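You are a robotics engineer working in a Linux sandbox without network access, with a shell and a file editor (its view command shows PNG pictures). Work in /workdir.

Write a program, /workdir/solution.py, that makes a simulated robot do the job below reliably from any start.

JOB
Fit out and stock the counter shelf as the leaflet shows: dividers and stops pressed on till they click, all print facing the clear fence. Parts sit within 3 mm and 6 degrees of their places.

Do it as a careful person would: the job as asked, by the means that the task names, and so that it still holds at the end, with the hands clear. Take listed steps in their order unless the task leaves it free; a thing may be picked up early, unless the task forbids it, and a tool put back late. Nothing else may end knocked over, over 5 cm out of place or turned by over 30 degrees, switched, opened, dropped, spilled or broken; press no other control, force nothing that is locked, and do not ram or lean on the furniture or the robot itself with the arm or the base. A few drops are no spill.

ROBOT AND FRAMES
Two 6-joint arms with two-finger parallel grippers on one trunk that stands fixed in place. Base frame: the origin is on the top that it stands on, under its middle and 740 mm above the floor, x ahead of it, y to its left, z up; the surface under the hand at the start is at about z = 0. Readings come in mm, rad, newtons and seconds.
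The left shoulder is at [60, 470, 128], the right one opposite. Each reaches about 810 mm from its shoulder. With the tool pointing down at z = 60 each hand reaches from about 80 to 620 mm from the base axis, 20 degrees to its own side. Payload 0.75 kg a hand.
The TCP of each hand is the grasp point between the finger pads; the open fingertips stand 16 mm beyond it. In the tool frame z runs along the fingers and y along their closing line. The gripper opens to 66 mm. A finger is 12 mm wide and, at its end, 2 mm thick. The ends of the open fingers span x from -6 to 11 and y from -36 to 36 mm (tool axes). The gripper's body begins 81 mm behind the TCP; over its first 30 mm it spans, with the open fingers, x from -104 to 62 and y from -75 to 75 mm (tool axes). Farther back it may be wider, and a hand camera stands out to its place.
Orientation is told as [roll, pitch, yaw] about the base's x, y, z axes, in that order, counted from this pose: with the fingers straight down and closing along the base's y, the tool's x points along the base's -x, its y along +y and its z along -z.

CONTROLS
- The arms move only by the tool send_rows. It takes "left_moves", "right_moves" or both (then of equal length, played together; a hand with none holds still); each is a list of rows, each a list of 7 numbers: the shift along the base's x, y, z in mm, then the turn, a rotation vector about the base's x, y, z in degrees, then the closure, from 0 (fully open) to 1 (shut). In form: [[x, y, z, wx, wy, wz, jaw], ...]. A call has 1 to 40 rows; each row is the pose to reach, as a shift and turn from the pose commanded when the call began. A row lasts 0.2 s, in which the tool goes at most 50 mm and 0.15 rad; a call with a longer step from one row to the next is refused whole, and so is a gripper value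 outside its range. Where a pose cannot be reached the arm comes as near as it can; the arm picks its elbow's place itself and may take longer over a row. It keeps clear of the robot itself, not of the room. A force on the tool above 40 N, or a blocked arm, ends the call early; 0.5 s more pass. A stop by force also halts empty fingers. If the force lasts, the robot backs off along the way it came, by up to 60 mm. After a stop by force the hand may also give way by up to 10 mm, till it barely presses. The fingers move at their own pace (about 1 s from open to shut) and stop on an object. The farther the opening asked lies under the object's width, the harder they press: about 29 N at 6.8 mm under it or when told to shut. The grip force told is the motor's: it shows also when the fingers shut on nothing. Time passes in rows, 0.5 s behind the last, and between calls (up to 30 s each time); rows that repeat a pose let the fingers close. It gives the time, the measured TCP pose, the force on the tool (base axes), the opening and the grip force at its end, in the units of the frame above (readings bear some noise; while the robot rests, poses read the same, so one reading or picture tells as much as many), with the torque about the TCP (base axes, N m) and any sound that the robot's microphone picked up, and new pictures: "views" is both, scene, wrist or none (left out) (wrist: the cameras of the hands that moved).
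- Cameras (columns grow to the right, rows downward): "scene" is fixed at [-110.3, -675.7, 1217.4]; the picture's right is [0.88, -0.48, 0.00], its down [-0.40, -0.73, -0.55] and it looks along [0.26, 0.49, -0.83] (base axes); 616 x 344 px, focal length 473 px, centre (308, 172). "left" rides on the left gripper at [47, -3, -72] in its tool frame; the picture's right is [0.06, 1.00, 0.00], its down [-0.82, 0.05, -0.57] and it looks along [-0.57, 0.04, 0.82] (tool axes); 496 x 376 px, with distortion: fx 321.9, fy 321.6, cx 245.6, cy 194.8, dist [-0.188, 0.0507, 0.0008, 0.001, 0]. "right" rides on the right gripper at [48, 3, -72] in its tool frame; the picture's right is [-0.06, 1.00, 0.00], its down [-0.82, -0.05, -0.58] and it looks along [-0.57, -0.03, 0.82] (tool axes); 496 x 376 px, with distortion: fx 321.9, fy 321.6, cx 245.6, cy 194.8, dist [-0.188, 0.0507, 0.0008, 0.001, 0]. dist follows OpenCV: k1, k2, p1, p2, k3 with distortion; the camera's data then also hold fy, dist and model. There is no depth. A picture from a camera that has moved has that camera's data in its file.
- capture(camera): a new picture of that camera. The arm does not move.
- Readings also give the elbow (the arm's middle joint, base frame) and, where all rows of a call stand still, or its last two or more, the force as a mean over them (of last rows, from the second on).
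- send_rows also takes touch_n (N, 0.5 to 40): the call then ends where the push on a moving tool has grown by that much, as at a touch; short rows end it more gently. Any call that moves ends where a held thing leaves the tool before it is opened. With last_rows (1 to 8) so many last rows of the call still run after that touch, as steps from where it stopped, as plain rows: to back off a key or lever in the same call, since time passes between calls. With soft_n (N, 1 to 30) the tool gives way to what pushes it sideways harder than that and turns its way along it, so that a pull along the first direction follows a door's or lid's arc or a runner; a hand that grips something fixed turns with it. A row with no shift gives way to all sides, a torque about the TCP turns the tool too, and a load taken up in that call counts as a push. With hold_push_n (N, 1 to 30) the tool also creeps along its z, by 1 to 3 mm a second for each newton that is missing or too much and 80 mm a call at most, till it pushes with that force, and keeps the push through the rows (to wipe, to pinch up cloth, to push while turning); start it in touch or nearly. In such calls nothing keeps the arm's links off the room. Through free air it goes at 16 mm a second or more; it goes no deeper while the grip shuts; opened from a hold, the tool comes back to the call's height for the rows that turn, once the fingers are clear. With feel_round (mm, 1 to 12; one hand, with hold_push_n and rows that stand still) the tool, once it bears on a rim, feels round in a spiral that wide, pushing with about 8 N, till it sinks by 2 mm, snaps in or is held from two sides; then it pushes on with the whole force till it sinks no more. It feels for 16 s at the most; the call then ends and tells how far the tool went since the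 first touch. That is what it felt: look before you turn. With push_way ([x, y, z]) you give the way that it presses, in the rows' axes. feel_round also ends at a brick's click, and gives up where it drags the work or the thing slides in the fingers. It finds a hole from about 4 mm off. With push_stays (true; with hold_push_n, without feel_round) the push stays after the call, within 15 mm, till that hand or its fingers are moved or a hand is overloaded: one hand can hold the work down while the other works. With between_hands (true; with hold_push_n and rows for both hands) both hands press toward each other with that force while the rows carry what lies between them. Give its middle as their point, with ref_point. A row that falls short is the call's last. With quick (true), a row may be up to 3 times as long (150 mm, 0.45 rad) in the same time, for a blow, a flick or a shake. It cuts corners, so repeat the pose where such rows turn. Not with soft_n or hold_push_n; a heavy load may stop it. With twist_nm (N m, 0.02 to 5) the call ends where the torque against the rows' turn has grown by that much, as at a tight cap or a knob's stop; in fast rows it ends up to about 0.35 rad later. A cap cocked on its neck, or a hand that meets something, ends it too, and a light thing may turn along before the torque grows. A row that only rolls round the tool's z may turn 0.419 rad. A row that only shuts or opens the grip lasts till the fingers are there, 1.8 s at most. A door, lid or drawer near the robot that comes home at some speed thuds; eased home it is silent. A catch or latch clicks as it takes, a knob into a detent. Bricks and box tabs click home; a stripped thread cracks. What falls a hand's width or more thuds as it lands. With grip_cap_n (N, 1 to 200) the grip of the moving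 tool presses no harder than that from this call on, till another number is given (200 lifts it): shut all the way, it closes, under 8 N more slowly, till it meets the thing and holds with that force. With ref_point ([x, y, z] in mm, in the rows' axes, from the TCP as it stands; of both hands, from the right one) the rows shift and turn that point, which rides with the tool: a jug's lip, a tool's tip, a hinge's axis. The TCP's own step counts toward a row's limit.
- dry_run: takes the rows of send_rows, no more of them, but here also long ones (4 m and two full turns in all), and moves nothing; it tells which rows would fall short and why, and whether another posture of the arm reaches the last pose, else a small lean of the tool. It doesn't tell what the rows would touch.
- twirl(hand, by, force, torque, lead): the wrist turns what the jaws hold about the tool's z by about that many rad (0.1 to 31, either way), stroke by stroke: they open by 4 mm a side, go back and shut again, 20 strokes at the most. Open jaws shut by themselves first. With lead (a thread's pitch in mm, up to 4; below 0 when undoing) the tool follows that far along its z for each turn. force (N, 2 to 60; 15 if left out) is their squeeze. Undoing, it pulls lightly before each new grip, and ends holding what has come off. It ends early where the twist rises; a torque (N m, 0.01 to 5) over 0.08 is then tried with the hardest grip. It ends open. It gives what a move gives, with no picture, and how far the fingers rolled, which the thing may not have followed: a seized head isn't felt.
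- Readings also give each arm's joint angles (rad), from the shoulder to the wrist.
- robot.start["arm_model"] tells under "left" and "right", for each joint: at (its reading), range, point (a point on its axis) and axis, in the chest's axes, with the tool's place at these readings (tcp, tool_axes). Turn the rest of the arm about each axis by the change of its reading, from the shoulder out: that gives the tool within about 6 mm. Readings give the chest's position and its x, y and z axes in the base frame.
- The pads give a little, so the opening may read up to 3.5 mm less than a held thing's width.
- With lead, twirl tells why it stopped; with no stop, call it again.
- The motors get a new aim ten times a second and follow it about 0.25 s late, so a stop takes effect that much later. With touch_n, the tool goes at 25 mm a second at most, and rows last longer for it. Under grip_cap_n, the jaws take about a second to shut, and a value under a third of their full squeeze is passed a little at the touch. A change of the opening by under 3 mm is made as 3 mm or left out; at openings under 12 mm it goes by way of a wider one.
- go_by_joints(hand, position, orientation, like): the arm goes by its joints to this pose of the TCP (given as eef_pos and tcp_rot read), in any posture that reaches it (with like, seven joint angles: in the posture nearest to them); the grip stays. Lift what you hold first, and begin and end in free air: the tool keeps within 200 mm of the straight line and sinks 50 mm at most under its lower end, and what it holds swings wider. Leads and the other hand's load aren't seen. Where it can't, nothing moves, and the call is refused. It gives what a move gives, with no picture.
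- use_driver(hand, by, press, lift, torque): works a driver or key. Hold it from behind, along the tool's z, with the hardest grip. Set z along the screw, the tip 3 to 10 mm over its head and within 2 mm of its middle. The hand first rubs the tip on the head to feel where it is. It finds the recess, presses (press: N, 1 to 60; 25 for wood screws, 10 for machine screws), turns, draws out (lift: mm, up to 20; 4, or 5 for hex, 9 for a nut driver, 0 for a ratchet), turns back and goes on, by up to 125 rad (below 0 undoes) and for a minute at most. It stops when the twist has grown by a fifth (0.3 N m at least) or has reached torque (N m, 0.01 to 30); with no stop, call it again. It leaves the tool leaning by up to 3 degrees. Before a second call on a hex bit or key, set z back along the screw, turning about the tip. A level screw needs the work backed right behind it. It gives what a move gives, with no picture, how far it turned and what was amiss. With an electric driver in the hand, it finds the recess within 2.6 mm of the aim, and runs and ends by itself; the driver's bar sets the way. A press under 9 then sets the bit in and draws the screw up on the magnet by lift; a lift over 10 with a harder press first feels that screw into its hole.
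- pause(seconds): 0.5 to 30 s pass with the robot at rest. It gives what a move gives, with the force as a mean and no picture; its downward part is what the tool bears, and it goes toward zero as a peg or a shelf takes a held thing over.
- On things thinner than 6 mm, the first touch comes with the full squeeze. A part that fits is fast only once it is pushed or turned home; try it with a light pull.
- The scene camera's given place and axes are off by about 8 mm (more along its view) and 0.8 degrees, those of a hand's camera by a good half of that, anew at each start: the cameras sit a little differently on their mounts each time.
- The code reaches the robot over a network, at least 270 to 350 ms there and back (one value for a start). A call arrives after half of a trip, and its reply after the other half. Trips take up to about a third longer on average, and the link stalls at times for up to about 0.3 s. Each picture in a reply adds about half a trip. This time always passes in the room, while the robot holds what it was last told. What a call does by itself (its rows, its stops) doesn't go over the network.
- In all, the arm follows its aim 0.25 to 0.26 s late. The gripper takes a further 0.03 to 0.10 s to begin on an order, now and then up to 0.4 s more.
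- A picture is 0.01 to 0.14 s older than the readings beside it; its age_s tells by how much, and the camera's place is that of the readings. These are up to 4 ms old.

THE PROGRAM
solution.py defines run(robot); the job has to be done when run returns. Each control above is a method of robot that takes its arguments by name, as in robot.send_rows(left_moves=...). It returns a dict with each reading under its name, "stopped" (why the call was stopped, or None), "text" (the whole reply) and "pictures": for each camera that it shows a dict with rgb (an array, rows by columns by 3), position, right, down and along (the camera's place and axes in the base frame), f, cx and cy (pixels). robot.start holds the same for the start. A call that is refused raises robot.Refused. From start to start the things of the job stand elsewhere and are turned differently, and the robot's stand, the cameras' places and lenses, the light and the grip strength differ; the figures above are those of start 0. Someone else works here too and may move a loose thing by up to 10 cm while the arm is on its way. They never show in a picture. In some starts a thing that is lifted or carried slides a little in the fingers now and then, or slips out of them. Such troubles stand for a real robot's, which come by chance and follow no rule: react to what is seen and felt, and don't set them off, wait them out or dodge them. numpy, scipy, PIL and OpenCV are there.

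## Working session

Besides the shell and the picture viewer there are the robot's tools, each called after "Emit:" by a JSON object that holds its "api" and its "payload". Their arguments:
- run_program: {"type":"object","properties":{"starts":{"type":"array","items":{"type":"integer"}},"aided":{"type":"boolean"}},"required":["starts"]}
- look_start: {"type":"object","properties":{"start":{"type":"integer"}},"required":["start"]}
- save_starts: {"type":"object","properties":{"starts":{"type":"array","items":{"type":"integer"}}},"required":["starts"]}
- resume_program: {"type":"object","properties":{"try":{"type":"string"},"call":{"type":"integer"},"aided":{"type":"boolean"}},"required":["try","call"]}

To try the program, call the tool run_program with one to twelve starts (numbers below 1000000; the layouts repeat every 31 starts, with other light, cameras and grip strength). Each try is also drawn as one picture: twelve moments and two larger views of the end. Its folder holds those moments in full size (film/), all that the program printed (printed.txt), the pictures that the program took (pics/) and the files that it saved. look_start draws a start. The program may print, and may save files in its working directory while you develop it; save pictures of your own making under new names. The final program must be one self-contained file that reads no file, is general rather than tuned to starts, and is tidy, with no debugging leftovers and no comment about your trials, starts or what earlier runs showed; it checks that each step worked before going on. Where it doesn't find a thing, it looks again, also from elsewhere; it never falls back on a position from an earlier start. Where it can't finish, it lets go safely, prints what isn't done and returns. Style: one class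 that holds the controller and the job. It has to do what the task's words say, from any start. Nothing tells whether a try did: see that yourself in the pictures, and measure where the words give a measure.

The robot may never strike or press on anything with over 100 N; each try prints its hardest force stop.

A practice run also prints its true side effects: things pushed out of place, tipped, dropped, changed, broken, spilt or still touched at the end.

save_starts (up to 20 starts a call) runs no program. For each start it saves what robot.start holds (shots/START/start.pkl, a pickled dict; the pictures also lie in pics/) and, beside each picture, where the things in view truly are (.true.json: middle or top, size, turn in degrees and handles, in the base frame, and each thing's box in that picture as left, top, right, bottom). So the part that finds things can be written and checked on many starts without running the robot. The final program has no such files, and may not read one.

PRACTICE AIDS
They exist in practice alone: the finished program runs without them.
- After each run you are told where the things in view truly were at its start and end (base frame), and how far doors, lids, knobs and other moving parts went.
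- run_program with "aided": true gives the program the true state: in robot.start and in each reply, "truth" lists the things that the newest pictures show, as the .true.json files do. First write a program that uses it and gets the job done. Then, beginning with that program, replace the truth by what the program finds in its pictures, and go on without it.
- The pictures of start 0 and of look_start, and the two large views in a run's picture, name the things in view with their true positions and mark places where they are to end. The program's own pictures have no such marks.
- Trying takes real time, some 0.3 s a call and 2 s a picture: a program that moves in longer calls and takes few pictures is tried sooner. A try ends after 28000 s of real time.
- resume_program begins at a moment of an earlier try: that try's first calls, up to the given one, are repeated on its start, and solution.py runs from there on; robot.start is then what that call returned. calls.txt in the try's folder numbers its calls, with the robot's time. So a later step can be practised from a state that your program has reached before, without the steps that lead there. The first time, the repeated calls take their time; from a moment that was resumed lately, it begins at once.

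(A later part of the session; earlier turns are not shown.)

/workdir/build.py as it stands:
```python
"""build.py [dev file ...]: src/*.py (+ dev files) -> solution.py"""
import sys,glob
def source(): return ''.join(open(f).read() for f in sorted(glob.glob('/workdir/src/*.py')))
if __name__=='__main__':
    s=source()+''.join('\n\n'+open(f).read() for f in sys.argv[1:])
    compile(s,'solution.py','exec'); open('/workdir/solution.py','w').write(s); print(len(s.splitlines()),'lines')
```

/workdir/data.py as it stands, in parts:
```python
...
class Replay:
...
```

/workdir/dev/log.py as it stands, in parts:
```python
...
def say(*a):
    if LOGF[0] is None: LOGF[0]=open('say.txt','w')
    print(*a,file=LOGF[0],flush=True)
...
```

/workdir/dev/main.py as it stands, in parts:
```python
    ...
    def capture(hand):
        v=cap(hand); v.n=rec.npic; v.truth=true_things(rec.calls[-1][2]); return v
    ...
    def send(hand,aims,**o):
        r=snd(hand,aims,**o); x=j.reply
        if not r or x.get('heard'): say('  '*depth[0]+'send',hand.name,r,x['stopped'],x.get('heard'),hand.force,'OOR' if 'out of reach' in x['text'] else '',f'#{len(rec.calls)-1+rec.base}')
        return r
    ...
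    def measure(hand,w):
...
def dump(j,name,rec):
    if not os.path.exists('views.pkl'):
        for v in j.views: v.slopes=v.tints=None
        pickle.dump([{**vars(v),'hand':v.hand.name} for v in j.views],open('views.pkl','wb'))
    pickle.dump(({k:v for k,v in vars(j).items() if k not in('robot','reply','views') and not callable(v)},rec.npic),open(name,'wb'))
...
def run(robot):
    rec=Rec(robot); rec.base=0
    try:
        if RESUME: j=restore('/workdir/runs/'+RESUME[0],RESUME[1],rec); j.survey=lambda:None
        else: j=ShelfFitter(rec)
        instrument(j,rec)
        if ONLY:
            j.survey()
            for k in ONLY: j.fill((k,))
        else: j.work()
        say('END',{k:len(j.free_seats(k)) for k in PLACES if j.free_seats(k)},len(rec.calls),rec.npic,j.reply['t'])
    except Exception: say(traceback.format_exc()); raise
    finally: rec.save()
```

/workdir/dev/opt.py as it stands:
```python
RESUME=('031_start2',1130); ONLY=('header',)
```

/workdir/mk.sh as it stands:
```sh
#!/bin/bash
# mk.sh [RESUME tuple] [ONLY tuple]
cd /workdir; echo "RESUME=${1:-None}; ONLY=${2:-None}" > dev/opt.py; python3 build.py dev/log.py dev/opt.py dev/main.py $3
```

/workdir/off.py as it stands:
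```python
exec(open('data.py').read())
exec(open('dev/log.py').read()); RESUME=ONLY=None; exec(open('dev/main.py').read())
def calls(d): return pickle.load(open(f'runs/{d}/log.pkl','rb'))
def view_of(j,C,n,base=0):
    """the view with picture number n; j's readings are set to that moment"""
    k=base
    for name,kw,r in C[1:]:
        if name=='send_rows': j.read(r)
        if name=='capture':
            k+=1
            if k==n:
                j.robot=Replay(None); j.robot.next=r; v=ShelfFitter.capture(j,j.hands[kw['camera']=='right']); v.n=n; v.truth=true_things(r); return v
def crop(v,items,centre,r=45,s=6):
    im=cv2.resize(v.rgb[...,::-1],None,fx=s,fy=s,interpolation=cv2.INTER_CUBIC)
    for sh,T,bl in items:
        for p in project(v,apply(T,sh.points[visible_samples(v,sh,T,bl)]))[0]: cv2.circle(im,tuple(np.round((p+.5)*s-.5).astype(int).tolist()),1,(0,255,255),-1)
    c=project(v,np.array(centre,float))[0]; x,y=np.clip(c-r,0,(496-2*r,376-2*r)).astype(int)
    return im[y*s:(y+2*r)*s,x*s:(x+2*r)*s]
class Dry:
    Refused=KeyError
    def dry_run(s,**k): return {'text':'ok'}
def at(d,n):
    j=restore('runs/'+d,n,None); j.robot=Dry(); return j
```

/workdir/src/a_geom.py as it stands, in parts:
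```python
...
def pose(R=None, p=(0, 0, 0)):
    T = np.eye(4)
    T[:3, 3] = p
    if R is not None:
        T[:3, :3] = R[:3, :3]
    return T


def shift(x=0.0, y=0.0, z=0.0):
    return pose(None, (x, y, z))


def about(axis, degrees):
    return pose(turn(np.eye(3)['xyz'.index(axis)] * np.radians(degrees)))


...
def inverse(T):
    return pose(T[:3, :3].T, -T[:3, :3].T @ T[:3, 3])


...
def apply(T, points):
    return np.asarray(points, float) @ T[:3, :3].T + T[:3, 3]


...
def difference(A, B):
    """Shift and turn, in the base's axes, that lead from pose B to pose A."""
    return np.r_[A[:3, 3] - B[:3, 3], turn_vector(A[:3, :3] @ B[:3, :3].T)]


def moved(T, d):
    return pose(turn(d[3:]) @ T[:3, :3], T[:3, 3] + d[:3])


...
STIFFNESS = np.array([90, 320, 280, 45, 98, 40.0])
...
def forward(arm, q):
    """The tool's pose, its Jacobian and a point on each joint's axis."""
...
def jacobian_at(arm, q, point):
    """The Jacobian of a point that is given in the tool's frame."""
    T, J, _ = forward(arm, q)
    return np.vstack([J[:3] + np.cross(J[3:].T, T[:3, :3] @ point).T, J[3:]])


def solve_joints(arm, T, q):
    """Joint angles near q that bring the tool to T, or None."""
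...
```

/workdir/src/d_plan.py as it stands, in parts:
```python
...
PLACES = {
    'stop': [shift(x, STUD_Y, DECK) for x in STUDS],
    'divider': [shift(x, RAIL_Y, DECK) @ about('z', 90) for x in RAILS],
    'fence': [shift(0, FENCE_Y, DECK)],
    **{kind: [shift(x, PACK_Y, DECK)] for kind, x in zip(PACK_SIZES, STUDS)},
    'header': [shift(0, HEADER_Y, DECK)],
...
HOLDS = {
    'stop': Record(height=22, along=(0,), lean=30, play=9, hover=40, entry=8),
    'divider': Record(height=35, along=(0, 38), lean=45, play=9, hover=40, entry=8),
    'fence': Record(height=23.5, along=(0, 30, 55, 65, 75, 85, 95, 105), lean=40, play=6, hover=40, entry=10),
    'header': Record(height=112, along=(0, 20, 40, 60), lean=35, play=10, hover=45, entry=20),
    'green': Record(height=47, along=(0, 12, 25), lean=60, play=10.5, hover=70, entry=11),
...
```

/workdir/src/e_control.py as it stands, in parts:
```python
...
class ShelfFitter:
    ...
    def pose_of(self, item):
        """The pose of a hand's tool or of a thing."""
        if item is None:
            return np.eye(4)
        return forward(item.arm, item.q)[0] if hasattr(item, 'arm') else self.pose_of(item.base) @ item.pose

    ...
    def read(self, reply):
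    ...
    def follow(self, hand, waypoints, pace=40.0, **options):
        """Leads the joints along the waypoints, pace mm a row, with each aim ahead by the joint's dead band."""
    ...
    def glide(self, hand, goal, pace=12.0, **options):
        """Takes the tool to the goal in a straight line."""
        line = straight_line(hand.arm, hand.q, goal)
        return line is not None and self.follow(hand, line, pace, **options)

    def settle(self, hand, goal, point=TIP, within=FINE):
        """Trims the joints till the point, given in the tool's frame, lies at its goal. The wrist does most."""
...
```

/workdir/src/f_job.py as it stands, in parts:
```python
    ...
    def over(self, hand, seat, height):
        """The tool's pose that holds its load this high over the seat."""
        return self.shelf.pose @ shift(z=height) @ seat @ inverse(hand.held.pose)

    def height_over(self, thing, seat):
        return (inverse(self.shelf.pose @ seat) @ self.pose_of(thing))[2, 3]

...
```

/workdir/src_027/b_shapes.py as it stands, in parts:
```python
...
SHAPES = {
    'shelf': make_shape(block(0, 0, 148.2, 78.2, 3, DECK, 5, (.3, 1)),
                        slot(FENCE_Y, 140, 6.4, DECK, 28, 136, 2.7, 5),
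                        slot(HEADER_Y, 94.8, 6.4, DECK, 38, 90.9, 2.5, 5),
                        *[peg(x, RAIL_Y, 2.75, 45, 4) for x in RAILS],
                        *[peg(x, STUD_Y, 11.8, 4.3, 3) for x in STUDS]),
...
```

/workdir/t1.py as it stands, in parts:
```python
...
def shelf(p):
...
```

```bash
cd /workdir && grep -v "refit\|register" runs/032_start2/say.txt | grep -v "^left_\|^right_\|^chest\|^t:" | cut -c1-420 | head -70
```

```text
survey() #1130 t1478 r0
== header #1130
  read_print(header) #1130 t1478 r0
plan(header) -> way(0.2 rightg(x0 c0.1) > rightg(x0 c0.1))
pick_up(right header g(x0 c0.1)) #1150 t1491 r8
insert(right [ 0 67 18]) #1161 t1517 r15
  measure None [ -2.2  68.5 142.1] [1.8 0.6 0.8] true [ -1.7  69.2 141. ] yaw 1 tilt 2
  glide 1 [-0.9 -0.7 28.4] yaw -0.38 F [0.6 2.3 0.7]
    measure view147 [ -2.4  66.3 111. ] [-0.4  0.1 -0.6] true [ -1.2  66.4 112. ] yaw -1 tilt 0
    glide 1 [ 0.9  0.4 20. ] yaw -0.25 F [ 0.1 -0.5  0.1]
    settle 6 [ 0.1  0.5 21.4] yaw -0.07 F [-0.6 -0.2 -1.4]
    send right False stopped in row 3 (right hand): it sank and bears again, or is held from two sides; the commanded pose is now the measured one None [-0.7 -0.3  2. ]  #1175
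right joints allow a turn about the  [ 6.  -1.9  8.8] [-0.7 -0.3  2. ] 1547.2
    measure view149 [ 8.8 64.9 95. ] [-0.5 -7.  -0.1] true [ 9.6 66.  96. ] yaw 0 tilt 7
  enter(right [ 0 67 18] view147) -> False
  glide 0 [17.1 -2.4 10. ] yaw -0.09 F [-0.7 -0.3  2. ]
    measure view151 [ 8.8 64.5 95. ] [-0.8 -7.  -0.1] true [ 9.6 66.  96. ] yaw 0 tilt 7
    glide 0 [17.1 -3.2 10. ] yaw -0.08 F [-0.7 -0.3  2. ]
    settle 8 [-0.6 -0.6 22. ] yaw -0.19 F [-1.4 -1.4 -2.5]
right hand out of reach, approached a [ 4.4 -6.  18.9] [-0.8 -4.4 12. ] 1582.6
    measure view153 [  1.8  62.4 104.7] [-1.  -0.1  0.3] true [  2.8  63.5 105. ] yaw 0 tilt 0
  enter(right [ 0 67 18] view151) -> False
  glide 0 [ 1.9 -5.5 19.2] yaw 0.29 F [-0.8 -4.4 12. ]
    measure view155 [  2.   62.9 104.6] [-0.3 -0.   0.1] true [  3.6  62.9 105. ] yaw 0 tilt 0
    glide 0 [ 2.1 -4.1 19.1] yaw 0.15 F [-0.8 -4.4 12. ]
    settle 8 [ 1.8  0.6 21.7] yaw 0.31 F [0.  1.2 0.6]
    send right False stopped in row 3 (right hand): it sank and bears again, or is held from two sides; the commanded pose is now the measured one None [ 0.3 -0.7  3.7]  #1201
right joints allow a turn about the t [ 3.9 -2.1 -0.9] [ 0.3 -0.7  3.7] 1605.3
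    measure view157 [-0.5 67.4 84.4] [-0.9 -0.1 -0.2] true [ 0.8 67.4 86. ] yaw 0 tilt 1
  enter(right [ 0 67 18] view155) -> False
  glide 1 [-2.1  0.2 24.5] yaw -0.09 F [-1.5 -2.1 -2.3]
    measure view159 [ -1.3  66.4 103.7] [ 0.1  0.9 -0.1] true [  0.4  65.2 105. ] yaw 0 tilt 1
    glide 1 [-0.5 -0.2 22. ] yaw -0.02 F [-0.3  0.6 -2.7]
    settle 0 [-0.5 -0.2 22. ] yaw -0.02 F [-0.3  0.6 -2.7]
    send right False stopped in row 3 (right hand): it sank and bears again, or is held from two sides; the commanded pose is now the measured one None [-0.2  1.3  1.6] OOR #1208
right hand out of reach, approache [  2.2 -11.6  -1. ] [-0.2  1.3  1.6] 1627.5
    measure view161 [-0.2 56.  84.7] [-0.7 -0.1 -0.4] true [ 1.1 56.  86. ] yaw 0 tilt 0
  enter(right [ 0 67 18] view159) -> False
  glide 1 [-3.   1.4 22.3] yaw -0.12 F [ 0.1  0.6 -2.2]
    measure view163 [ -2.5  66.2 107.7] [-1.7  0.4 -0.1] true [ -1.4  67.8 110. ] yaw 0 tilt 1
    glide 1 [-1.4  1.8 20.4] yaw 0.40 F [-1.4 -0.9 -2.9]
    settle 5 [ 0.1  0.3 22.2] yaw 0.14 F [-0.1  1.9  0.1]
    send right False stopped in row 3 (right hand): it sank and bears again, or is held from two sides; the commanded pose is now the measured one None [-0.1  0.3  4.2]  #1220
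right joints allow a turn about the tool [ 2.6 -3.5  7.9] [-0.1  0.3  4.2] 1654.9
    measure view165 [ 4.  61.9 94.6] [ 2.3 -6.8 -0.6] true [ 5.  63.1 96. ] yaw -1 tilt 7
  enter(right [ 0 67 18] view163) -> False
  glide 0 [12.  -2.2  9.7] yaw -0.70 F [-0.1  0.3  4.2]
    measure view167 [ 4.  61.7 94.7] [ 2.3 -6.8 -0.5] true [ 5.  63.1 96. ] yaw -1 tilt 7
    glide 0 [12.  -2.3  9.7] yaw -0.69 F [-0.1  0.3  4.2]
    settle 8 [-0.1 -0.4 22. ] yaw -0.22 F [-0.2 -1.1 -1.3]
    send right False stopped in row 3 (right hand): the arm was blocked (arm near the robot's body); the commanded pose is now the measured one None [-1.  -1.1  2.1] OOR #1233
right hand out of reach, approach [ 3.7 -9.  19.3] [-1.  -1.1  2.1] 1685.1
    measure view169 [  1.1  59.3 104.8] [ 0.3  0.  -0.3] true [  2.7  59.8 106. ] yaw 0 tilt 1
  enter(right [ 0 67 18] view167) -> False
  glide 0 [ 1.1 -7.  19.3] yaw -0.27 F [-1.  -1.1  2.1]
  TROUBLE the header does not go home
recover() #1236 t1685 r119
Traceback (most recent call last):
  File "solution.py", line 1857, in fill
    self.advance(min(missing, key=self.pick_cost) if missing[1:] else missing[0])
    ~~~~~~~~~~~~^^^^^^^^^^^^^^^^^^^^^^^^^^^^^^^^^^^^^^^^^^^^^^^^^^^^^^^^^^^^^^^^^
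  File "solution.py", line 2000, in advance
    n=len(rec.calls)-1+rec.base; say(f'== {kind} #{n}'); dump(j,f'state{n}.pkl',rec); return adv(kind)
                                                                                             ~~~^^^^^^
  File "solution.py", line 1828, in advance
    return way.last.seat is None or self.insert(way.last.hand, way.last.seat)
                                    ~~~~~~~~~~~^^^^^^^^^^^^^^^^^^^^^^^^^^^^^^
  File "solution.py", line 1940, in g
    try: r=f(*a,**k)
           ~^^^^^^^^
```

```bash
cd /workdir && for d in 026_start4 031_start2 031_start3 031_start5; do echo "## $d"; awk '/^== /{p=($2=="fence")} p' runs/$d/say.txt | grep -v "refit\|register" | cut -c1-140; done;  awk '/^== /{p=($2=="header")} p' runs/026_start4/say.txt | grep -v "refit\|register" | cut -c1-140
```

```text
## 026_start4
== fence #538
plan(fence ) -> way(10.7 rightg(x-85 c5.3) > rightg(x-85 c5.3))
pick_up(right fence g(x-85 c5.3)) #538 t1022 r420
insert(right [  0 -64  18]) #550 t1048 r429
  measure None [  6.  -63.9  75.2] [ -3.9   2.8 179.6]  true [  3. -64.  80.] yaw 180 tilt 3
  glide 1 [ 1.3  0.7 18.5] yaw -0.27 F [-0.1  0.6  1. ]
    measure view130 [ -0.  -65.3  56.1] [ -0.2   4.  179.7]  true [ -0. -65.  56.] yaw 180 tilt 0
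    glide 1 [-1.4  0.5 14.2] yaw -0.01 F [0.6 0.9 1. ]
    settle 8 [-0.2  0.3 13.1] yaw -0.07 F [-0.9 -1.9 -0.6]
    glide 1 [-1.8 -0.9  9.7] yaw 0.29 F [-1.4 -3.   6.1]
  enter(right [  0 -64  18] view130) -> False
  glide 1 [ 1.2  0.5 12.7] yaw -0.27 F [ 1.2  1.2 -2.6]
    measure view132 [  1.3 -63.9  47.8] [ -0.2  -1.  180. ]  true [  1. -64.  48.] yaw 180 tilt 2
    glide 1 [ 0.8 -1.3 10.8] yaw 0.18 F [-2.  -3.8 -1.5]
    settle 4 [-0.4  0.1 13.8] yaw -0.14 F [ 1.5  2.8 -1.5]
    glide 1 [ 0.4 -0.9  5.1] yaw 0.14 F [-0.4  0.   1.3]
  enter(right [  0 -64  18] view132) -> True
  glide 1 [-0.6 -0.3  0.6] yaw 0.08 F [-1.5 -2.5  8.2]
## 031_start2
== fence #776
plan(fence) -> way(10.7 rightg(x85 c5.3) > rightg(x85 c5.3))
pick_up(right fence g(x85 c5.3)) #776 t1091 r485
insert(right [  0 -64  18]) #786 t1116 r492
  measure None [ -2.4 -63.1  79.4] [  1.6   1.2 180. ] true [ -3.6 -62.9  75. ] yaw -180 tilt 4
  glide 1 [ 0.  -2.4 19.2] yaw -0.25 F [0.8 0.9 2.2]
    measure view108 [ -0.1 -65.7  50.9] [  3.8  -0.3 179.6] true [ -0.4 -65.2  50. ] yaw 179 tilt 2
    glide 1 [ 1.3 -1.  12.2] yaw 0.17 F [-0.2  0.3  0.8]
    settle 1 [-0.2  0.3 11.6] yaw 0.01 F [1.5 1.8 0.1]
    glide 1 [-0.4  0.4  7.7] yaw 0.11 F [0.7 1.3 0.7]
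    press (7, 0) [-0.5  1.5  6.2] yaw 0.40 F [0.3 4.9 1.2]
  enter(right [  0 -64  18] view108) -> True
    glide 1 [-0.4  0.2  0.2] yaw 0.08 F [-0.8 -0.9 14.3]
  push_home(right [  0 -64  18]) -> True
  sits_right(fence [  0 -64  18] ) -> True [0.1 0.3 0.4] true [ -0.6 -63.8  35. ] yaw -180 tilt 0
## 031_start3
== fence #548
plan(fence) -> way(10.7 rightg(x85 c5.3) > rightg(x85 c5.3))
pick_up(right fence g(x85 c5.3)) #548 t906 r411
insert(right [  0 -64  18]) #559 t936 r420
  measure None [ -1.4 -65.7  74.3] [  1.9   0.8 179.9] true [ -3.2 -65.7  74. ] yaw -180 tilt 1
  glide 1 [ 1.1 -0.9 19.8] yaw -0.05 F [-0.3  0.3  0.5]
    measure view102 [ -0.1 -64.4  52.7] [  -0.8    0.9 -179.5] true [ -1.7 -64.   52. ] yaw -180 tilt 0
    glide 1 [ 0.4 -0.5 13.4] yaw 0.34 F [ 2.7  3.6 -1.2]
    settle 2 [ 0.6  0.2 13.9] yaw 0.05 F [ 1.7  2.4 -1.5]
    glide 1 [0.7 0.4 8.2] yaw 0.38 F [-0.6  0.3  2.2]
    press (7, 0) [-0.1  0.4  6.5] yaw 0.42 F [1.8 5.7 3.2]
  enter(right [  0 -64  18] view102) -> True
    glide 1 [-0.   0.8  0.3] yaw 0.42 F [2.1 3.8 6. ]
  push_home(right [  0 -64  18]) -> True
  sits_right(fence [  0 -64  18] ) -> True [-0.2 -0.2  0.2] true [ -0.7 -64.3  35. ] yaw -180 tilt 0
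## 031_start5
== fence #466
plan(fence) -> way(10.7 rightg(x85 c5.3) > rightg(x85 c5.3))
pick_up(right fence g(x85 c5.3)) #466 t852 r385
insert(right [  0 -64  18]) #477 t880 r393
  measure None [  0.3 -62.2  76. ] [   1.3   -0.9 -179.9] true [ -0. -63.  78.] yaw -180 tilt 3
  glide 1 [-0.7  0.6 19.4] yaw -0.41 F [1.4 1.4 1.8]
    measure view96 [ -0.5 -63.9  56.6] [ -3.3  -0.7 179.4] true [  0.2 -64.4  56. ] yaw -180 tilt 2
    glide 1 [-0.8 -0.  13. ] yaw 0.01 F [ 2.9  2.5 -1.2]
    settle 1 [-0.3  0.1 12.7] yaw 0.02 F [ 2.1  4.1 -0.6]
    glide 1 [0.1 0.3 9. ] yaw 0.13 F [0.9 0.4 1.7]
    press (7, 0) [-0.4  1.   6.8] yaw 0.17 F [ 0.7 -1.6  2.6]
    press (7, 2) [-1.2  1.4  2.5] yaw 0.41 F [ 0.1  1.2 -0.2]
  enter(right [  0 -64  18] view96) -> True
    glide 1 [-0.7  0.6  1.5] yaw 0.13 F [ 0.6 -0.5  5.3]
  push_home(right [  0 -64  18]) -> True
  sits_right(fence [  0 -64  18] ) -> True [-0.6  0.1  0.1] true [  0.2 -64.4  35. ] yaw -180 tilt 0
== header #679
  read_print(header) #679 t1309 r560
plan(header ) -> way(0.0 rightg(x0 c0.0) > rightg(x0 c0.0))
pick_up(right header g(x0 c0.0)) #685 t1323 r567
insert(right [ 0 67 18]) #695 t1342 r574
  measure None [  1.6  66.7 129.7] [0.5 0.7 0.7]  true [  0.  65. 130.] yaw 1 tilt 1
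  glide 1 [ 0.9  0.9 27.3] yaw 0.06 F [-2.7 -4.6 -2.7]
    measure view158 [ -2.4  66.8 112.6] [ 0.3 -1.2 -0.1]  true [ -1.  65. 112.] yaw 0 tilt 1
    glide 1 [-0.2  2.7 23.2] yaw -0.29 F [4.3 8.1 1.4]
    settle 8 [-0.2 -0.4 23.6] yaw 0.12 F [-1.3 -1.  -2. ]
    glide 1 [-1.   0.2 11.6] yaw 0.07 F [2.8 6.8 0.9]
  enter(right [ 0 67 18] view158) -> True
  glide 1 [-1.1 -0.5  1. ] yaw 0.10 F [4.3 7.8 2.6]
END {} 611 159 1384.4
```

```bash
cd /workdir && cat > dev/x6.py <<'E'
FEELING=[(0,0),(0,0),(0,0),(0,1.2),(0,1.2),(0,-1.2),(0,-1.2),(1.3,-1.2),(1.3,0),(1.3,1.2),(1.3,1.2),(-1.3,1.2),(-1.3,0),(-1.3,-1.2),(-1.3,-1.2)]
def bear(self, hand, goal, force):
    J = jacobian_at(hand.arm, hand.q, hand.held.pose[:3, 3])
    error = difference(goal, self.pose_of(hand.held))[[0, 1, 5]]
    W = np.array([1,1,100.])
    trim = np.r_[0, 0, 0, np.linalg.lstsq(J[[0, 1, 5], 3:]*W[:,None], error*W, rcond=.05)[0]]
    self.send(hand, [hand.aim + trim - J[2] * (force - hand.force[2]) / 1000 / STIFFNESS] * 2)
    say('     bear',(inverse(self.shelf.pose)@goal)[:2,3],(inverse(self.shelf.pose)@self.pose_of(hand.held)-PLACES[hand.held.kind][0])[:3,3], hand.force)
def enter_(self, hand, seat, witness):
    thing, entry = hand.held, HOLDS[hand.held.kind].entry
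    self.measure(hand, witness)
    self.glide(hand, self.over(hand, seat, entry + 3), 6)
    self.settle(hand, self.over(hand, seat, entry + 3), thing.pose[:3, 3])
    self.glide(hand, self.over(hand, seat, entry - 1), 3)
    for x,y in FEELING:
        if self.height_over(thing, seat) < entry - 5: break
        bear(self, hand, self.shelf.pose @ shift(x,y) @ seat, 4)
    self.measure(hand, witness and self.capture(witness.hand))
    self.follow(hand,[hand.q]) 
    self.glide(hand, self.over(hand, seat, entry + 8), 6)
    return False
ShelfFitter.enter=enter_
ShelfFitter.recover=lambda s: 1/0
E
./mk.sh "('031_start2',1130)" "('header',)" dev/x6.py; sed -i 's/    except Exception: say(traceback.format_exc()); raise/    except Exception: say(traceback.format_exc()); print("CRASH")/' dev/main.py; ./mk.sh "('031_start2',1130)" "('header',)" dev/x6.py
```

```text
2050 lines
2050 lines
```

Emit:
{"api": "resume_program", "payload": {"try": "031_start2", "call": 1130, "aided": true}}

```text
start 2: the program ran to its end; ended at 1740 s after 184 calls; force stops 0; side effects: ln header is still touched; picture: runs/033_start2/film.png
truly, at the start (base frame, mm): counter shelf middle [141.0, -244.0, 19.0], turned 126.0 degrees; front fence middle [410.0, -440.0, 25.0], turned -90.0 degrees; header board middle [458.0, -440.0, 76.0], turned -90.0 degrees; dish bar pack middle [564.0, -466.0, 34.0], turned 36.0 degrees; freshener pack middle [288.0, -473.0, 45.0], turned 51.0 degrees; rose soap pack middle [194.0, -598.0, 38.0], turned 4.0 degrees; lane divider middle [193.0, -34.0, 28.0], turned -89.0 degrees; lane divider middle [249.0, 5.0, 28.0], turned -97.0 degrees; lane divider middle [286.0, 47.0, 28.0], turned -96.0 degrees; lane divider middle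 [269.0, 123.0, 28.0], turned -107.0 degrees; back stop middle [334.0, -54.0, 6.0], turned -159.0 degrees; back stop middle [410.0, -229.0, 6.0], turned 75.0 degrees; back stop middle [426.0, -133.0, 6.0], turned 108.0 degrees; figure seven tile middle [345.0, 387.0, 35.0], turned -90.0 degrees; figure nine tile middle [345.0, 339.0, 35.0], turned -90.0 degrees; offer sign leaflet middle [604.0, 510.0, 133.0], turned -90.0 degrees
truly, at the end (base frame, mm): counter shelf middle [141.0, -244.0, 19.0], turned 126.0 degrees; front fence middle [193.0, -207.0, 35.0], turned -54.0 degrees; header board middle [86.0, -283.0, 112.0], turned 126.0 degrees; dish bar pack middle [213.0, -289.0, 52.0], turned 126.0 degrees; freshener pack middle [162.0, -216.0, 63.0], turned 125.0 degrees; rose soap pack middle [116.0, -153.0, 56.0], turned 126.0 degrees; lane divider middle [115.0, -208.0, 46.0], turned -54.0 degrees; lane divider middle [63.0, -136.0, 46.0], turned -54.0 degrees; lane divider middle [218.0, -352.0, 46.0], turned 126.0 degrees; lane divider middle [155.0, -264.0, 46.0], turned 126.0 degrees; back stop middle [89.0, -172.0, 39.0], turned -55.0 degrees; back stop middle [186.0, -308.0, 39.0], turned -54.0 degrees; back stop middle [135.0, -236.0, 39.0], turned 126.0 degrees; figure four tile middle [275.0, 267.0, 35.0], turned -90.0 degrees; counter shelf leaflet middle [591.0, -160.0, 133.0], turned -90.0 degrees; figure one tile middle [345.0, 291.0, 35.0], turned -90.0 degrees
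Trouble: the header does not go home.
CRASH
```

```bash
cd /workdir && grep -v "refit\|register" runs/033_start2/say.txt | cut -c1-120 | head -130
```

```text
survey() #1130 t1478 r0
== header #1130
  read_print(header) #1130 t1478 r0
plan(header) -> way(0.2 rightg(x0 c0.1) > rightg(x0 c0.1))
pick_up(right header g(x0 c0.1)) #1150 t1491 r7
insert(right [ 0 67 18]) #1160 t1516 r12
  measure None [ -1.3  65.4 139.4] [2.1 0.7 0.3] true [ -1.8  65.6 139. ] yaw 0 tilt 2
  glide 1 [-1.6  0.2 29. ] yaw -0.16 F [1.3 3.3 0.9]
    measure view147 [ -3.6  69.1 112.6] [ 0.8  0.4 -0.4] true [ -2.2  68.4 113. ] yaw 0 tilt 0
    glide 1 [-0.7  0.2 21.8] yaw -0.35 F [ 0.4 -0.3  1. ]
    settle 8 [ 0.4  0.4 23.1] yaw -0.07 F [-1.  0.  0.]
    glide 1 [-0.7  1.3 17. ] yaw -0.16 F [1.1 0.9 1.6]
     bear [ 0.  66.7] [-0.8  1.2 16. ] [-0.4 -0.3  1.3]
     bear [ 0.  66.7] [-0.5  0.6 13.8] [ 1.  -0.2  1.2]
    measure view149 [ 0.1 66.2 99.1] [ 0.2  0.5 -0.3] true [  1.  66. 100.] yaw 0 tilt 1
    glide 1 [-0.8  1.8 28.2] yaw 0.52 F [ 0.1  1.  -3.5]
  enter(right [ 0 67 18] view147) -> False
  glide 1 [-1.6  0.5 23.3] yaw -0.16 F [-1.2 -1.8 -1.5]
    measure view151 [ -1.   66.  108.8] [ 0.2  0.4 -0.3] true [  0.4  65.2 110. ] yaw 0 tilt 0
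    glide 1 [ 3.5 -4.2 27.9] yaw -0.37 F [0.8 1.7 1.2]
    settle 6 [-0.2 -0.4 23.3] yaw 0.24 F [-0.1 -0.1 -0.5]
    glide 1 [ 1.8 -2.7 24.5] yaw -0.58 F [1.3 2.3 1.7]
     bear [ 0.  66.7] [-0.2 -0.5 23.3] [0.8 1.4 1.1]
     bear [ 0.  66.7] [-0.5  1.6 22.1] [-0.6  0.4  0.8]
     bear [ 0.  66.7] [-0.1  1.6 21.1] [0.  0.8 0.3]
     bear [ 0.  67.9] [-1.2  2.7 19.4] [-0.8  0.7  4.7]
     bear [ 0.  67.9] [-1.8  1.2 19.1] [ 0.9 -0.3  1.1]
     bear [ 0.  65.5] [ 0.4 -0.1 18.5] [-0.2  0.1  1. ]
     bear [ 0.  65.5] [-0.3 -0.2 18. ] [0.6 0.7 2.9]
     bear [ 1.3 65.5] [-0.4 -0.9 17.8] [ 1.  -0.9  5.7]
     bear [ 1.3 66.7] [-0.6 -1.7 17.5] [ 1.7 -1.5  5.9]
     bear [ 1.3 67.9] [-1.   0.1 17.3] [ 2.7 -3.   4.7]
     bear [ 1.3 67.9] [-0.9  1.1 17.5] [ 2.7 -5.3  4.4]
     bear [-1.3 67.9] [-0.8  1.2 17.6] [ 3.2 -3.5  4. ]
     bear [-1.3 66.7] [-0.6  1.2 17.6] [ 2.7 -4.2  5. ]
     bear [-1.3 65.5] [-0.2  0.3 17.4] [ 3.4 -4.6  5.1]
     bear [-1.3 65.5] [-0.  -0.6 17.6] [ 2.3 -4.2  4.9]
    measure view153 [ -0.7  66.7 103.1] [-0.3 -0.4 -0. ] true [  0.2  66.6 104. ] yaw 0 tilt 1
    glide 1 [ 2.8  0.6 24.1] yaw 0.40 F [ 0.1 -1.9 -2.5]
  enter(right [ 0 67 18] view151) -> False
  glide 1 [ 0.6 -0.2 28.2] yaw 0.22 F [ 1.3 -1.1 -1.9]
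    measure view155 [ -0.   67.7 113.5] [ 0.1 -0.   0.4] true [  1.6  66.8 114. ] yaw 0 tilt 1
    glide 1 [ 1.4 -1.3 24.5] yaw 0.12 F [-0.1  1.  -0.4]
    settle 1 [ 0.4 -0.2 22.7] yaw -0.15 F [-0.1  0.8  1.2]
    glide 1 [ 1.  -0.7 21.2] yaw -0.31 F [-0.5  2.7  0.4]
     bear [ 0.  66.7] [-1.5  0.6 19.3] [0.8 2.6 1.2]
     bear [ 0.  66.7] [-1.4  1.3 18.4] [0.7 1.6 0.7]
     bear [ 0.  66.7] [-0.9  1.2 17.5] [-0.1  1.4  1.4]
     bear [ 0.  67.9] [-1.   1.3 16.4] [ 1.1 -0.7  1.2]
     bear [ 0.  67.9] [-1.2  1.4 15.9] [ 0.8 -1.6  0.6]
     bear [-0.  65.5] [-1.   1.4 14.2] [0.2 0.4 1.6]
    measure view157 [-0.9 67.8 99.5] [-0.5 -0.  -0.1] true [  0.8  67.4 101. ] yaw 0 tilt 1
    glide 1 [-2.7  3.8 21.4] yaw -0.15 F [-0.6 -2.2 -2.1]
  enter(right [ 0 67 18] view155) -> False
  glide 1 [ 1.5 -0.9 29.4] yaw -0.06 F [-0.9  0.7 -1.7]
    measure view159 [  0.7  66.7 115.9] [-0.3 -0.6  0. ] true [  1.8  65.4 116. ] yaw 0 tilt 2
    glide 1 [ 0.9 -1.6 23. ] yaw -0.14 F [0.7 0.8 1.2]
    settle 1 [-0.  -0.4 21.8] yaw -0.13 F [0.3 0.8 1.2]
    glide 1 [ 0.8 -0.6 22.3] yaw 0.33 F [-0.2  2.3  1. ]
     bear [-0.  66.7] [-0.6  0.6 22. ] [0.7 1.8 0.6]
     bear [-0.  66.7] [-2.2  0.4 19.6] [0.4 1.  1. ]
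     bear [-0.  66.7] [-1.4  1.8 19.3] [0.  0.5 0.9]
     bear [-0.  67.9] [-0.8  1.7 18.5] [0.4 0.6 2.4]
     bear [-0.  67.9] [-0.7  1.6 18.3] [-0.3 -0.7  4.9]
     bear [ 0.  65.5] [-0.7 -1.  18.2] [ 2.  -2.8  7. ]
     bear [ 0.  65.5] [-0.8 -1.1 18.2] [ 1.4 -4.5  2.8]
     bear [ 1.3 65.5] [-0.8 -0.9 18.2] [ 1.9 -4.3  5.1]
     bear [ 1.3 66.7] [ 2.2 -0.5 17.8] [ 1.9 -1.4  0.5]
     bear [ 1.3 67.9] [ 2.7  0.4 17.2] [0.3 0.3 0.4]
     bear [ 1.3 67.9] [ 1.5  1.8 16. ] [1.1 1.  0.2]
     bear [-1.3 67.9] [ 0.9  3.2 15.4] [-0.2  2.8  1.4]
     bear [-1.3 66.7] [-0.5  2.  14.6] [-1.   2.1  2.4]
    measure view161 [-1.1 67.6 99.4] [-0.6  0.4 -0.4] true [  0.8  67.4 100. ] yaw 0 tilt 1
    glide 1 [-7.1  5.1 20.4] yaw 0.36 F [-1.5 -1.2 -2.9]
  enter(right [ 0 67 18] view159) -> False
  glide 1 [ 1.4 -2.5 29. ] yaw 0.07 F [-0.1  0.8 -1. ]
    measure view163 [  2.   65.1 115.3] [-0.1 -2.1  0.8] true [  3.4  64.3 116. ] yaw 1 tilt 2
    glide 1 [ 0.2 -1.3 22.9] yaw 0.24 F [0.6 0.8 1.8]
    settle 5 [ 0.1 -0.3 22.7] yaw 0.10 F [1.  2.  0.4]
    glide 1 [-0.6  0.4 18.8] yaw -0.07 F [ 0.9 -2.   6.3]
     bear [ 0.  66.7] [-1.1  0.1 18.6] [ 1.2 -2.7  5. ]
     bear [ 0.  66.7] [-1.1  0.2 18.5] [ 2.5 -3.8  4.6]
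     bear [ 0.  66.7] [-1.4 -0.2 18.6] [ 1.9 -1.8  6.3]
     bear [ 0.  67.9] [-1.5 -0.1 18.6] [ 2.5 -4.1  4.8]
     bear [ 0.  67.9] [-1.4 -0.  18.6] [ 1.6 -3.2  4.6]
     bear [ 0.  65.5] [-0.6  0.2 18.7] [ 3.8 -7.   6.6]
     bear [ 0.  65.5] [ 0.5 -0.6 19.1] [ 3.8 -5.1  6. ]
     bear [ 1.3 65.5] [ 2.  -1.1 19.7] [ 3.  -4.8  5.3]
     bear [ 1.3 66.7] [ 2.2 -1.2 19.9] [ 3.6 -5.7  4. ]
     bear [ 1.3 67.9] [ 2.7 -0.8 20.1] [ 3.6 -5.5  4.2]
     bear [ 1.3 67.9] [ 3.3  1.3 20.2] [ 3.3 -4.5  3.7]
     bear [-1.3 67.9] [ 3.3  1.4 20.3] [ 0.9 -0.6 -0.8]
     bear [-1.3 66.7] [-0.9  1.6 19.1] [ 1.3  0.6 -0.1]
     bear [-1.3 65.5] [-1.8  0.9 18.7] [-0.5  0.8  0.6]
     bear [-1.3 65.5] [-3.5 -0.6 17.6] [1.1 0.2 1. ]
    measure view165 [ -4.1  65.2 102.7] [-0.2  2.4 -0.1] true [ -3.2  65.4 103. ] yaw 0 tilt 2
    glide 1 [ 0.1  1.2 27.3] yaw 0.14 F [-0.9 -0.2 -2.2]
  enter(right [ 0 67 18] view163) -> False
  glide 1 [-1.   1.1 24.3] yaw -0.02 F [-1.6 -2.  -2.7]
    measure view167 [ -0.   66.  109.8] [-0.1  0.5  0. ] true [  1.6  66.8 111. ] yaw 0 tilt 1
    glide 1 [ 4.  -3.  27.9] yaw 0.05 F [0.2 2.4 0.3]
    settle 8 [ 0.2  0.9 23.3] yaw 0.00 F [0.4 0.8 0.2]
    glide 1 [ 0.  -1.7 21.7] yaw -0.04 F [0.3 1.8 1. ]
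     bear [-0.  66.7] [-1.   0.8 20.4] [0.3 2.5 1.3]
     bear [-0.  66.7] [-1.7  1.2 19.6] [0.9 2.1 1.7]
     bear [-0.  66.7] [-1.5  1.1 19.5] [-0.7  1.5  3.7]
     bear [ 0.  67.9] [-1.1  0.6 19.3] [0.7 0.8 2.7]
     bear [ 0.  67.9] [-0.3 -0.1 19.2] [1.3 0.3 5.4]
     bear [ 0.  65.5] [-0.1 -0.1 19.1] [ 2.  -0.9  7.2]
     bear [ 0.  65.5] [ 3.9 -2.5 19.2] [0.3 2.5 1.3]
     bear [ 1.3 65.5] [ 3.2 -1.8 19.2] [0.4 1.3 2.7]
     bear [ 1.3 66.7] [ 1.5  0.7 19. ] [0.9 1.4 3.9]
     bear [ 1.3 67.9] [ 0.6  1.3 19.2] [1.2 1.7 3. ]
     bear [ 1.3 67.9] [ 0.2  1.4 19.2] [1.4 2.  4.1]
     bear [-1.3 67.9] [ 0.2  1.3 19.3] [1.1 2.3 4.2]
     bear [-1.3 66.7] [ 0.1  1.2 19.2] [-0.6  2.1  4.4]
     bear [-1.3 65.5] [-0.6 -0.4 19.1] [-1.8  0.7  6.5]
     bear [-1.3 65.5] [-1.2 -0.9 19.1] [-1.7 -0.1  5.2]
    measure view169 [ -2.2  67.4 104.7] [ 0.1 -0.   0.1] true [ -0.8  68.6 105. ] yaw 0 tilt 1
    glide 1 [-4.3  1.6 24.8] yaw 0.09 F [ 0.  -1.8 -2.7]
  enter(right [ 0 67 18] view167) -> False
  glide 1 [-1.1  0.4 25.4] yaw 0.07 F [ 0.4 -2.5 -2.1]
  TROUBLE the header does not go home
recover() #1314 t1740 r124
Traceback (most recent call last):
  File "solution.py", line 1857, in fill
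    self.advance(min(missing, key=self.pick_cost) if missing[1:] else missing[0])
    ~~~~~~~~~~~~^^^^^^^^^^^^^^^^^^^^^^^^^^^^^^^^^^^^^^^^^^^^^^^^^^^^^^^^^^^^^^^^^
  File "solution.py", line 2000, in advance
    n=len(rec.calls)-1+rec.base; say(f'== {kind} #{n}'); dump(j,f'state{n}.pkl',rec); return adv(kind)
```

```bash
cd /workdir && cat > y1.py <<'E'
exec(open('off.py').read())
def track(d):
    C=calls(d); j=ShelfFitter(Replay(C[0][2])); out=[]
    cmd={h.name:forward(h.model,h.q)[0] for h in j.hands}; qc={h.name:h.q.copy() for h in j.hands}
    for n,(name,kw,r) in enumerate(C):
        if name!='send_rows': continue
        h=j.hands['right_moves' in kw]; rows=np.array(kw[h.name+'_moves']); q0=h.q.copy(); j.read(r)
        T=moved(cmd[h.name],np.r_[rows[-1,:3],np.radians(rows[-1,3:6])]); ok=True
        if r['stopped'] or 'out of reach' in r['text']: T=forward(h.model,h.q)[0]; ok=False
        arm=Record(**{**vars(h.model),'limits':h.model.limits+[-1,1]})
        q=solve_joints(arm,T,h.q); cmd[h.name]=T
        if q is None: continue
        out.append(np.r_[n,h.name=='right',ok,h.q,q-h.q,h.q-q0,q-qc[h.name],h.force,forward(h.model,h.q)[0][:3,3]-h.model.points[1]]); qc[h.name]=q
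    return np.array(out)
if __name__=='__main__':
    D={d:track(d) for d in ('031_start1','031_start2','031_start3','031_start5','027_start0')}
    pickle.dump(D,open('track.pkl','wb'))
    np.set_printoptions(precision=1,suppress=True,linewidth=220)
    A=D['031_start2']
    for a in A[(A[:,0]>1160)&(A[:,0]<1215)&(A[:,1]==1)]: print(int(a[0]),'err',a[9:15]*1000,'dq',a[15:21]*1000)
    print(a[3:9].round(2))
E
python3 y1.py
```

```text
1161 err [ -4.2 -43.3  16.5  -1.2 -37.6   0.2] dq [ -0.9 -20.2 -97.2  10.  129.1 -19.7]
1162 err [ -0.5  -1.2  17.4   6.7 -11.9 -11.5] dq [1135.5 -783.2  674.5  176.7   60.  3640.9]
1164 err [  3.3  -0.9  15.5   5.5 -14.    1.9] dq [  10.8  -15.9  106.5   -3.4 -126.6   -0.3]
1168 err [ -4.    6.3   2.6   9.4 -13.5  -5.2] dq [ -2.7  27.2  -1.1  10.9  -4.  -14.4]
1169 err [-2.4 -2.5 -3.7  8.4 -6.9 -4.4] dq [ -1.6 -16.8   0.2   2.1  -2.3  -0.9]
1170 err [-1.9  3.4 -2.8  8.  -6.3 -2.5] dq [-0.5 -5.8 -0.9 -0.5  1.1 -1.8]
1171 err [ 0.5  5.7  8.5  5.9 -9.4  5.9] dq [-2.5 -2.3  0.6  3.3 -0.6 -1. ]
1172 err [ 6.3  5.7  9.9  7.9 -8.4 -0.8] dq [ 1.1  0.3  4.7 -7.  -3.3  8.9]
1173 err [ 8.   5.2  8.9  8.7 -5.8 -8.5] dq [ 2.5  0.6  1.   5.5  1.2 -5.6]
1174 err [ 3.8  5.3  8.2  6.9 -3.5 -8.1] dq [ 0.4 -0.3  0.7 -2.6 -2.2 -0.3]
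1175 err [  8.9  24.   20.6  12.7 -14.4   2.9] dq [  1.5  15.1   3.   -5.9 -11.1  -2. ]
1176 err [ 6.7 25.2 19.6  7.9 -4.1  1.1] dq [ 1.3  1.  -0.5  1.7  1.6  2.9]
1177 err [ 4.7 22.2 21.4  7.2 -7.  -2.8] dq [ 2.   3.  -1.8  0.7  2.8  3.9]
1178 err [ 0.4 22.4 21.3 10.  -6.3 -7.6] dq [ 4.4 -0.1  0.2 -2.9 -1.   4.9]
1179 err [-9.8 -3.5 -3.8 10.4 -3.5 -8.7] dq [ -3.6  -7.2  -0.2   7.5  24.2 -12.7]
1182 err [ -8.8  12.3 -11.3   5.7  -3.8   0.9] dq [-3.4 11.2 -5.7  0.7 -4.9  0.9]
1183 err [-4.3  7.4 -8.8  6.  -1.3 -2.3] dq [ -4.4   4.9 -10.8  -1.6   1.8   3.3]
1184 err [  6.    7.6  -9.7  10.    1.7 -11. ] dq [ 0.4 -0.2 -0.6 -0.   1.2 -4.5]
1185 err [ 9.7  6.7 -5.3 10.6 -8.  -4.8] dq [-1.   1.  -4.5  1.5 11.7 -7.6]
1186 err [-0.7  5.   4.7 12.3 -8.6 -3.4] dq [12.4  1.6  0.3 -0.3 -9.  12. ]
1187 err [-8.7  4.4  7.4  8.  -8.5  0.6] dq [-2.7  0.5 -0.7 -1.9  3.1 -2.2]
1188 err [ -7.3   2.8  11.6   8.9 -11.7  -7.5] dq [ -5.  -22.9  27.5   3.1 -31.1  -3.9]
1189 err [-4.8  6.3  6.5  7.1 -2.9 -3. ] dq [-2.7 -1.7  1.5 -1.5  5.3 -3.3]
1190 err [-3.6  7.4  6.5  7.8 -8.1 -4.2] dq [-1.1 -0.9  0.8 -0.7  4.2  1.2]
1191 err [-1.2  6.1  7.3  7.8 -7.9 -1.7] dq [-2.4  1.3 -0.5  0.  -0.6 -2.5]
1192 err [ 1.2  9.  -5.5  8.1 -6.7 -1.1] dq [ 12.5  27.4 -25.   -3.5  27.   17. ]
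1195 err [ 0.9 -0.1 -6.1 11.9 -7.4 -3.2] dq [ 19.2 -24.   -4.9 -20.2  -4.3  23.9]
1196 err [ 5.   2.1  8.3  6.7 -8.1 -0.8] dq [-2.7 -2.1  0.2 11.2 -1.6 -2.4]
1197 err [ 1.5  8.2 10.7  8.5 -6.4 -7.1] dq [  4.3  19.4   2.8 -11.1  -1.8  -4.1]
1198 err [ 2.2  8.5 -4.4 11.  -3.7  0.4] dq [-0.6 -0.4  0.4  3.1  3.3  8. ]
1199 err [-0.7  7.5 -6.7 10.8 -4.8 -9.8] dq [ 2.9  1.  -4.7 -0.   3.7 -0.8]
1200 err [-10.    7.5  -6.    8.7  -7.   -5.5] dq [ 0.2  0.  -3.4 -1.3  2.2 -4.3]
1201 err [  0.2   5.6  -4.5   5.3 -10.1   6.9] dq [-12.9   1.8  -1.4   6.5  -0.3   0. ]
1202 err [11.8  6.2 -4.2  1.4 -7.2  4.4] dq [-0.4 -0.6 -0.3 -0.5 -0.5 -9.3]
1203 err [ 5.4  6.5  4.4  7.5 -7.7  6.7] dq [ 9.5 -0.3  0.1 -6.6  0.6 10.6]
1204 err [ 3.1  0.2  9.4  9.  -6.7 -2.4] dq [ -1.3 -13.7  22.7   4.5 -31.3  -1.4]
1205 err [ 2.   4.2  7.   8.2 -2.  -3.1] dq [ 1.9 -1.8 -0.1 -1.6  7.9  2.5]
1206 err [ 0.5  5.6  4.8  8.8 -5.4 -2.7] dq [ 1.5 -1.5  1.5 -0.6  4.2 -0.3]
1207 err [ -0.6   4.4   6.6   8.7 -11.2  -2. ] dq [ 1.1  1.2 -1.1  0.1  4.9 -0.7]
1208 err [-7.6  9.3 -4.7  9.7 -7.3  3.1] dq [ -2.7  23.  -24.3  -1.   19.4   4.2]
1211 err [  0.7  -2.8  12.    5.9 -11.9  -3.9] dq [ -4.6 -23.2  -1.4  -0.3  -7.9  -3.6]
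1212 err [ 4.8 11.6 11.7  9.3 -9.  -4.5] dq [ 3.1 11.1  9.9 -3.3 -5.7  0.4]
1213 err [ 3.3  4.4 -1.2 10.7 -7.4 -2.1] dq [ 1.7  7.1  1.   4.2  4.  -2.3]
1214 err [ 4.   4.8 -8.7  8.9 -5.9  5.9] dq [-0.5 -0.5 -0.9 -3.4 -0.1  4.1]
[ 1.3 -0.6  2.3  0.1  1.4  2.2]
```

```bash
cd /workdir && cat > dev/x6.py <<'E'
def tell(self, hand, what):
    rel=inverse(self.shelf.pose@PLACES[hand.held.kind][0])@self.pose_of(hand.held); a=SHAPES[hand.held.kind].high[0]
    say('     ',what,apply(rel,(-a,0,0)),apply(rel,(a,0,0)), hand.force)
def bear(self, hand, goal, point, force):
    J = jacobian_at(hand.arm, hand.q, apply(hand.held.pose,point))
    error = difference(goal@shift(*point), self.pose_of(hand.held)@shift(*point))[[0, 1, 5]]
    W = np.array([1,1,100.])
    trim = np.r_[0, 0, 0, np.linalg.lstsq(J[[0, 1, 5], 3:]*W[:,None], .7*error*W, rcond=.05)[0]]
    self.send(hand, [hand.aim + trim - J[2] * (force - hand.force[2]) / 1000 / STIFFNESS] * 2)
    tell(self,hand,'bear')
N=[0]
def enter_(self, hand, seat, witness):
    thing, entry = hand.held, HOLDS[hand.held.kind].entry
    self.measure(hand, witness)
    corner = np.array([SHAPES[thing.kind].high[0],0,0])
    def tipped(side, x): return seat @ shift(*side*corner) @ shift(x * side) @ about('y', 2.5 * side) @ shift(*-side*corner)
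    def fold(side):
        q=solve_joints(hand.arm,self.over(hand,tipped(side,-4),entry),hand.q); return 9 if q is None else q[2]
    side=min((1,-1),key=fold); say('   side',side,fold(1),fold(-1))
    self.glide(hand, self.over(hand, tipped(side,-4), entry + 4), 6)
    self.settle(hand, self.over(hand, tipped(side,-4), entry + 3), apply(thing.pose, side*corner))
    tell(self,hand,'settled')
    for y in (0,0,0,0,1,-1,1,-1,2,-2):
        if apply(inverse(self.shelf.pose@seat)@self.pose_of(thing),side*corner)[2] < entry - 4: break
        bear(self, hand, self.shelf.pose @ shift(0,y) @ tipped(side,-4), side*corner, 6)
    self.glide(hand, self.over(hand, tipped(side,3), entry - 6), 3); tell(self,hand,'wall')
    self.glide(hand, self.over(hand, seat@shift(2*side), entry - 9), 3); tell(self,hand,'level')
    self.measure(hand, witness and self.capture(witness.hand)); tell(self,hand,'RESULT')
    self.send(hand,[hand.q+hand.lead]) 
    self.glide(hand, shift(z=16)@self.pose_of(hand), 6)
    return False
ShelfFitter.enter=enter_
ShelfFitter.recover=lambda s: 1/0
E
./mk.sh "('031_start2',1130)" "('header',)" dev/x6.py
```

```text
2060 lines
```

Emit:
{"api": "resume_program", "payload": {"try": "031_start2", "call": 1130, "aided": true}}

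```text
start 2: the program ran to its end; ended at 1709 s after 149 calls; force stops 0; side effects: ln header is still touched; picture: runs/034_start2/film.png
truly, at the start (base frame, mm): counter shelf middle [141.0, -244.0, 19.0], turned 126.0 degrees; front fence middle [410.0, -440.0, 25.0], turned -90.0 degrees; header board middle [458.0, -440.0, 76.0], turned -90.0 degrees; dish bar pack middle [564.0, -466.0, 34.0], turned 36.0 degrees; freshener pack middle [288.0, -473.0, 45.0], turned 51.0 degrees; rose soap pack middle [194.0, -598.0, 38.0], turned 4.0 degrees; lane divider middle [193.0, -34.0, 28.0], turned -89.0 degrees; lane divider middle [249.0, 5.0, 28.0], turned -97.0 degrees; lane divider middle [286.0, 47.0, 28.0], turned -96.0 degrees; lane divider middle [269.0, 123.0, 28.0], turned -107.0 degrees; back stop middle [334.0, -54.0, 6.0], turned -159.0 degrees; back stop middle [410.0, -229.0, 6.0], turned 75.0 degrees; back stop middle [426.0, -133.0, 6.0], turned 108.0 degrees; figure seven tile middle [345.0, 387.0, 35.0], turned -90.0 degrees; figure nine tile middle [345.0, 339.0, 35.0], turned -90.0 degrees; offer sign leaflet middle [604.0, 510.0, 133.0], turned -90.0 degrees
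truly, at the end (base frame, mm): counter shelf middle [141.0, -244.0, 19.0], turned 126.0 degrees; front fence middle [193.0, -207.0, 35.0], turned -54.0 degrees; header board middle [85.0, -281.0, 111.0], turned 127.0 degrees; dish bar pack middle [213.0, -289.0, 52.0], turned 126.0 degrees; freshener pack middle [162.0, -216.0, 63.0], turned 125.0 degrees; rose soap pack middle [116.0, -153.0, 56.0], turned 126.0 degrees; lane divider middle [115.0, -208.0, 46.0], turned -54.0 degrees; lane divider middle [63.0, -136.0, 46.0], turned -54.0 degrees; lane divider middle [218.0, -352.0, 46.0], turned 126.0 degrees; lane divider middle [155.0, -264.0, 46.0], turned 126.0 degrees; back stop middle [89.0, -172.0, 39.0], turned -55.0 degrees; back stop middle [186.0, -308.0, 39.0], turned -54.0 degrees; back stop middle [135.0, -236.0, 39.0], turned 126.0 degrees; figure four tile middle [275.0, 267.0, 35.0], turned -90.0 degrees; counter shelf leaflet middle [591.0, -160.0, 133.0], turned -90.0 degrees; panel holder middle [433.0, -440.0, 13.0], turned -90.0 degrees
Trouble: the header does not go home.
CRASH
```

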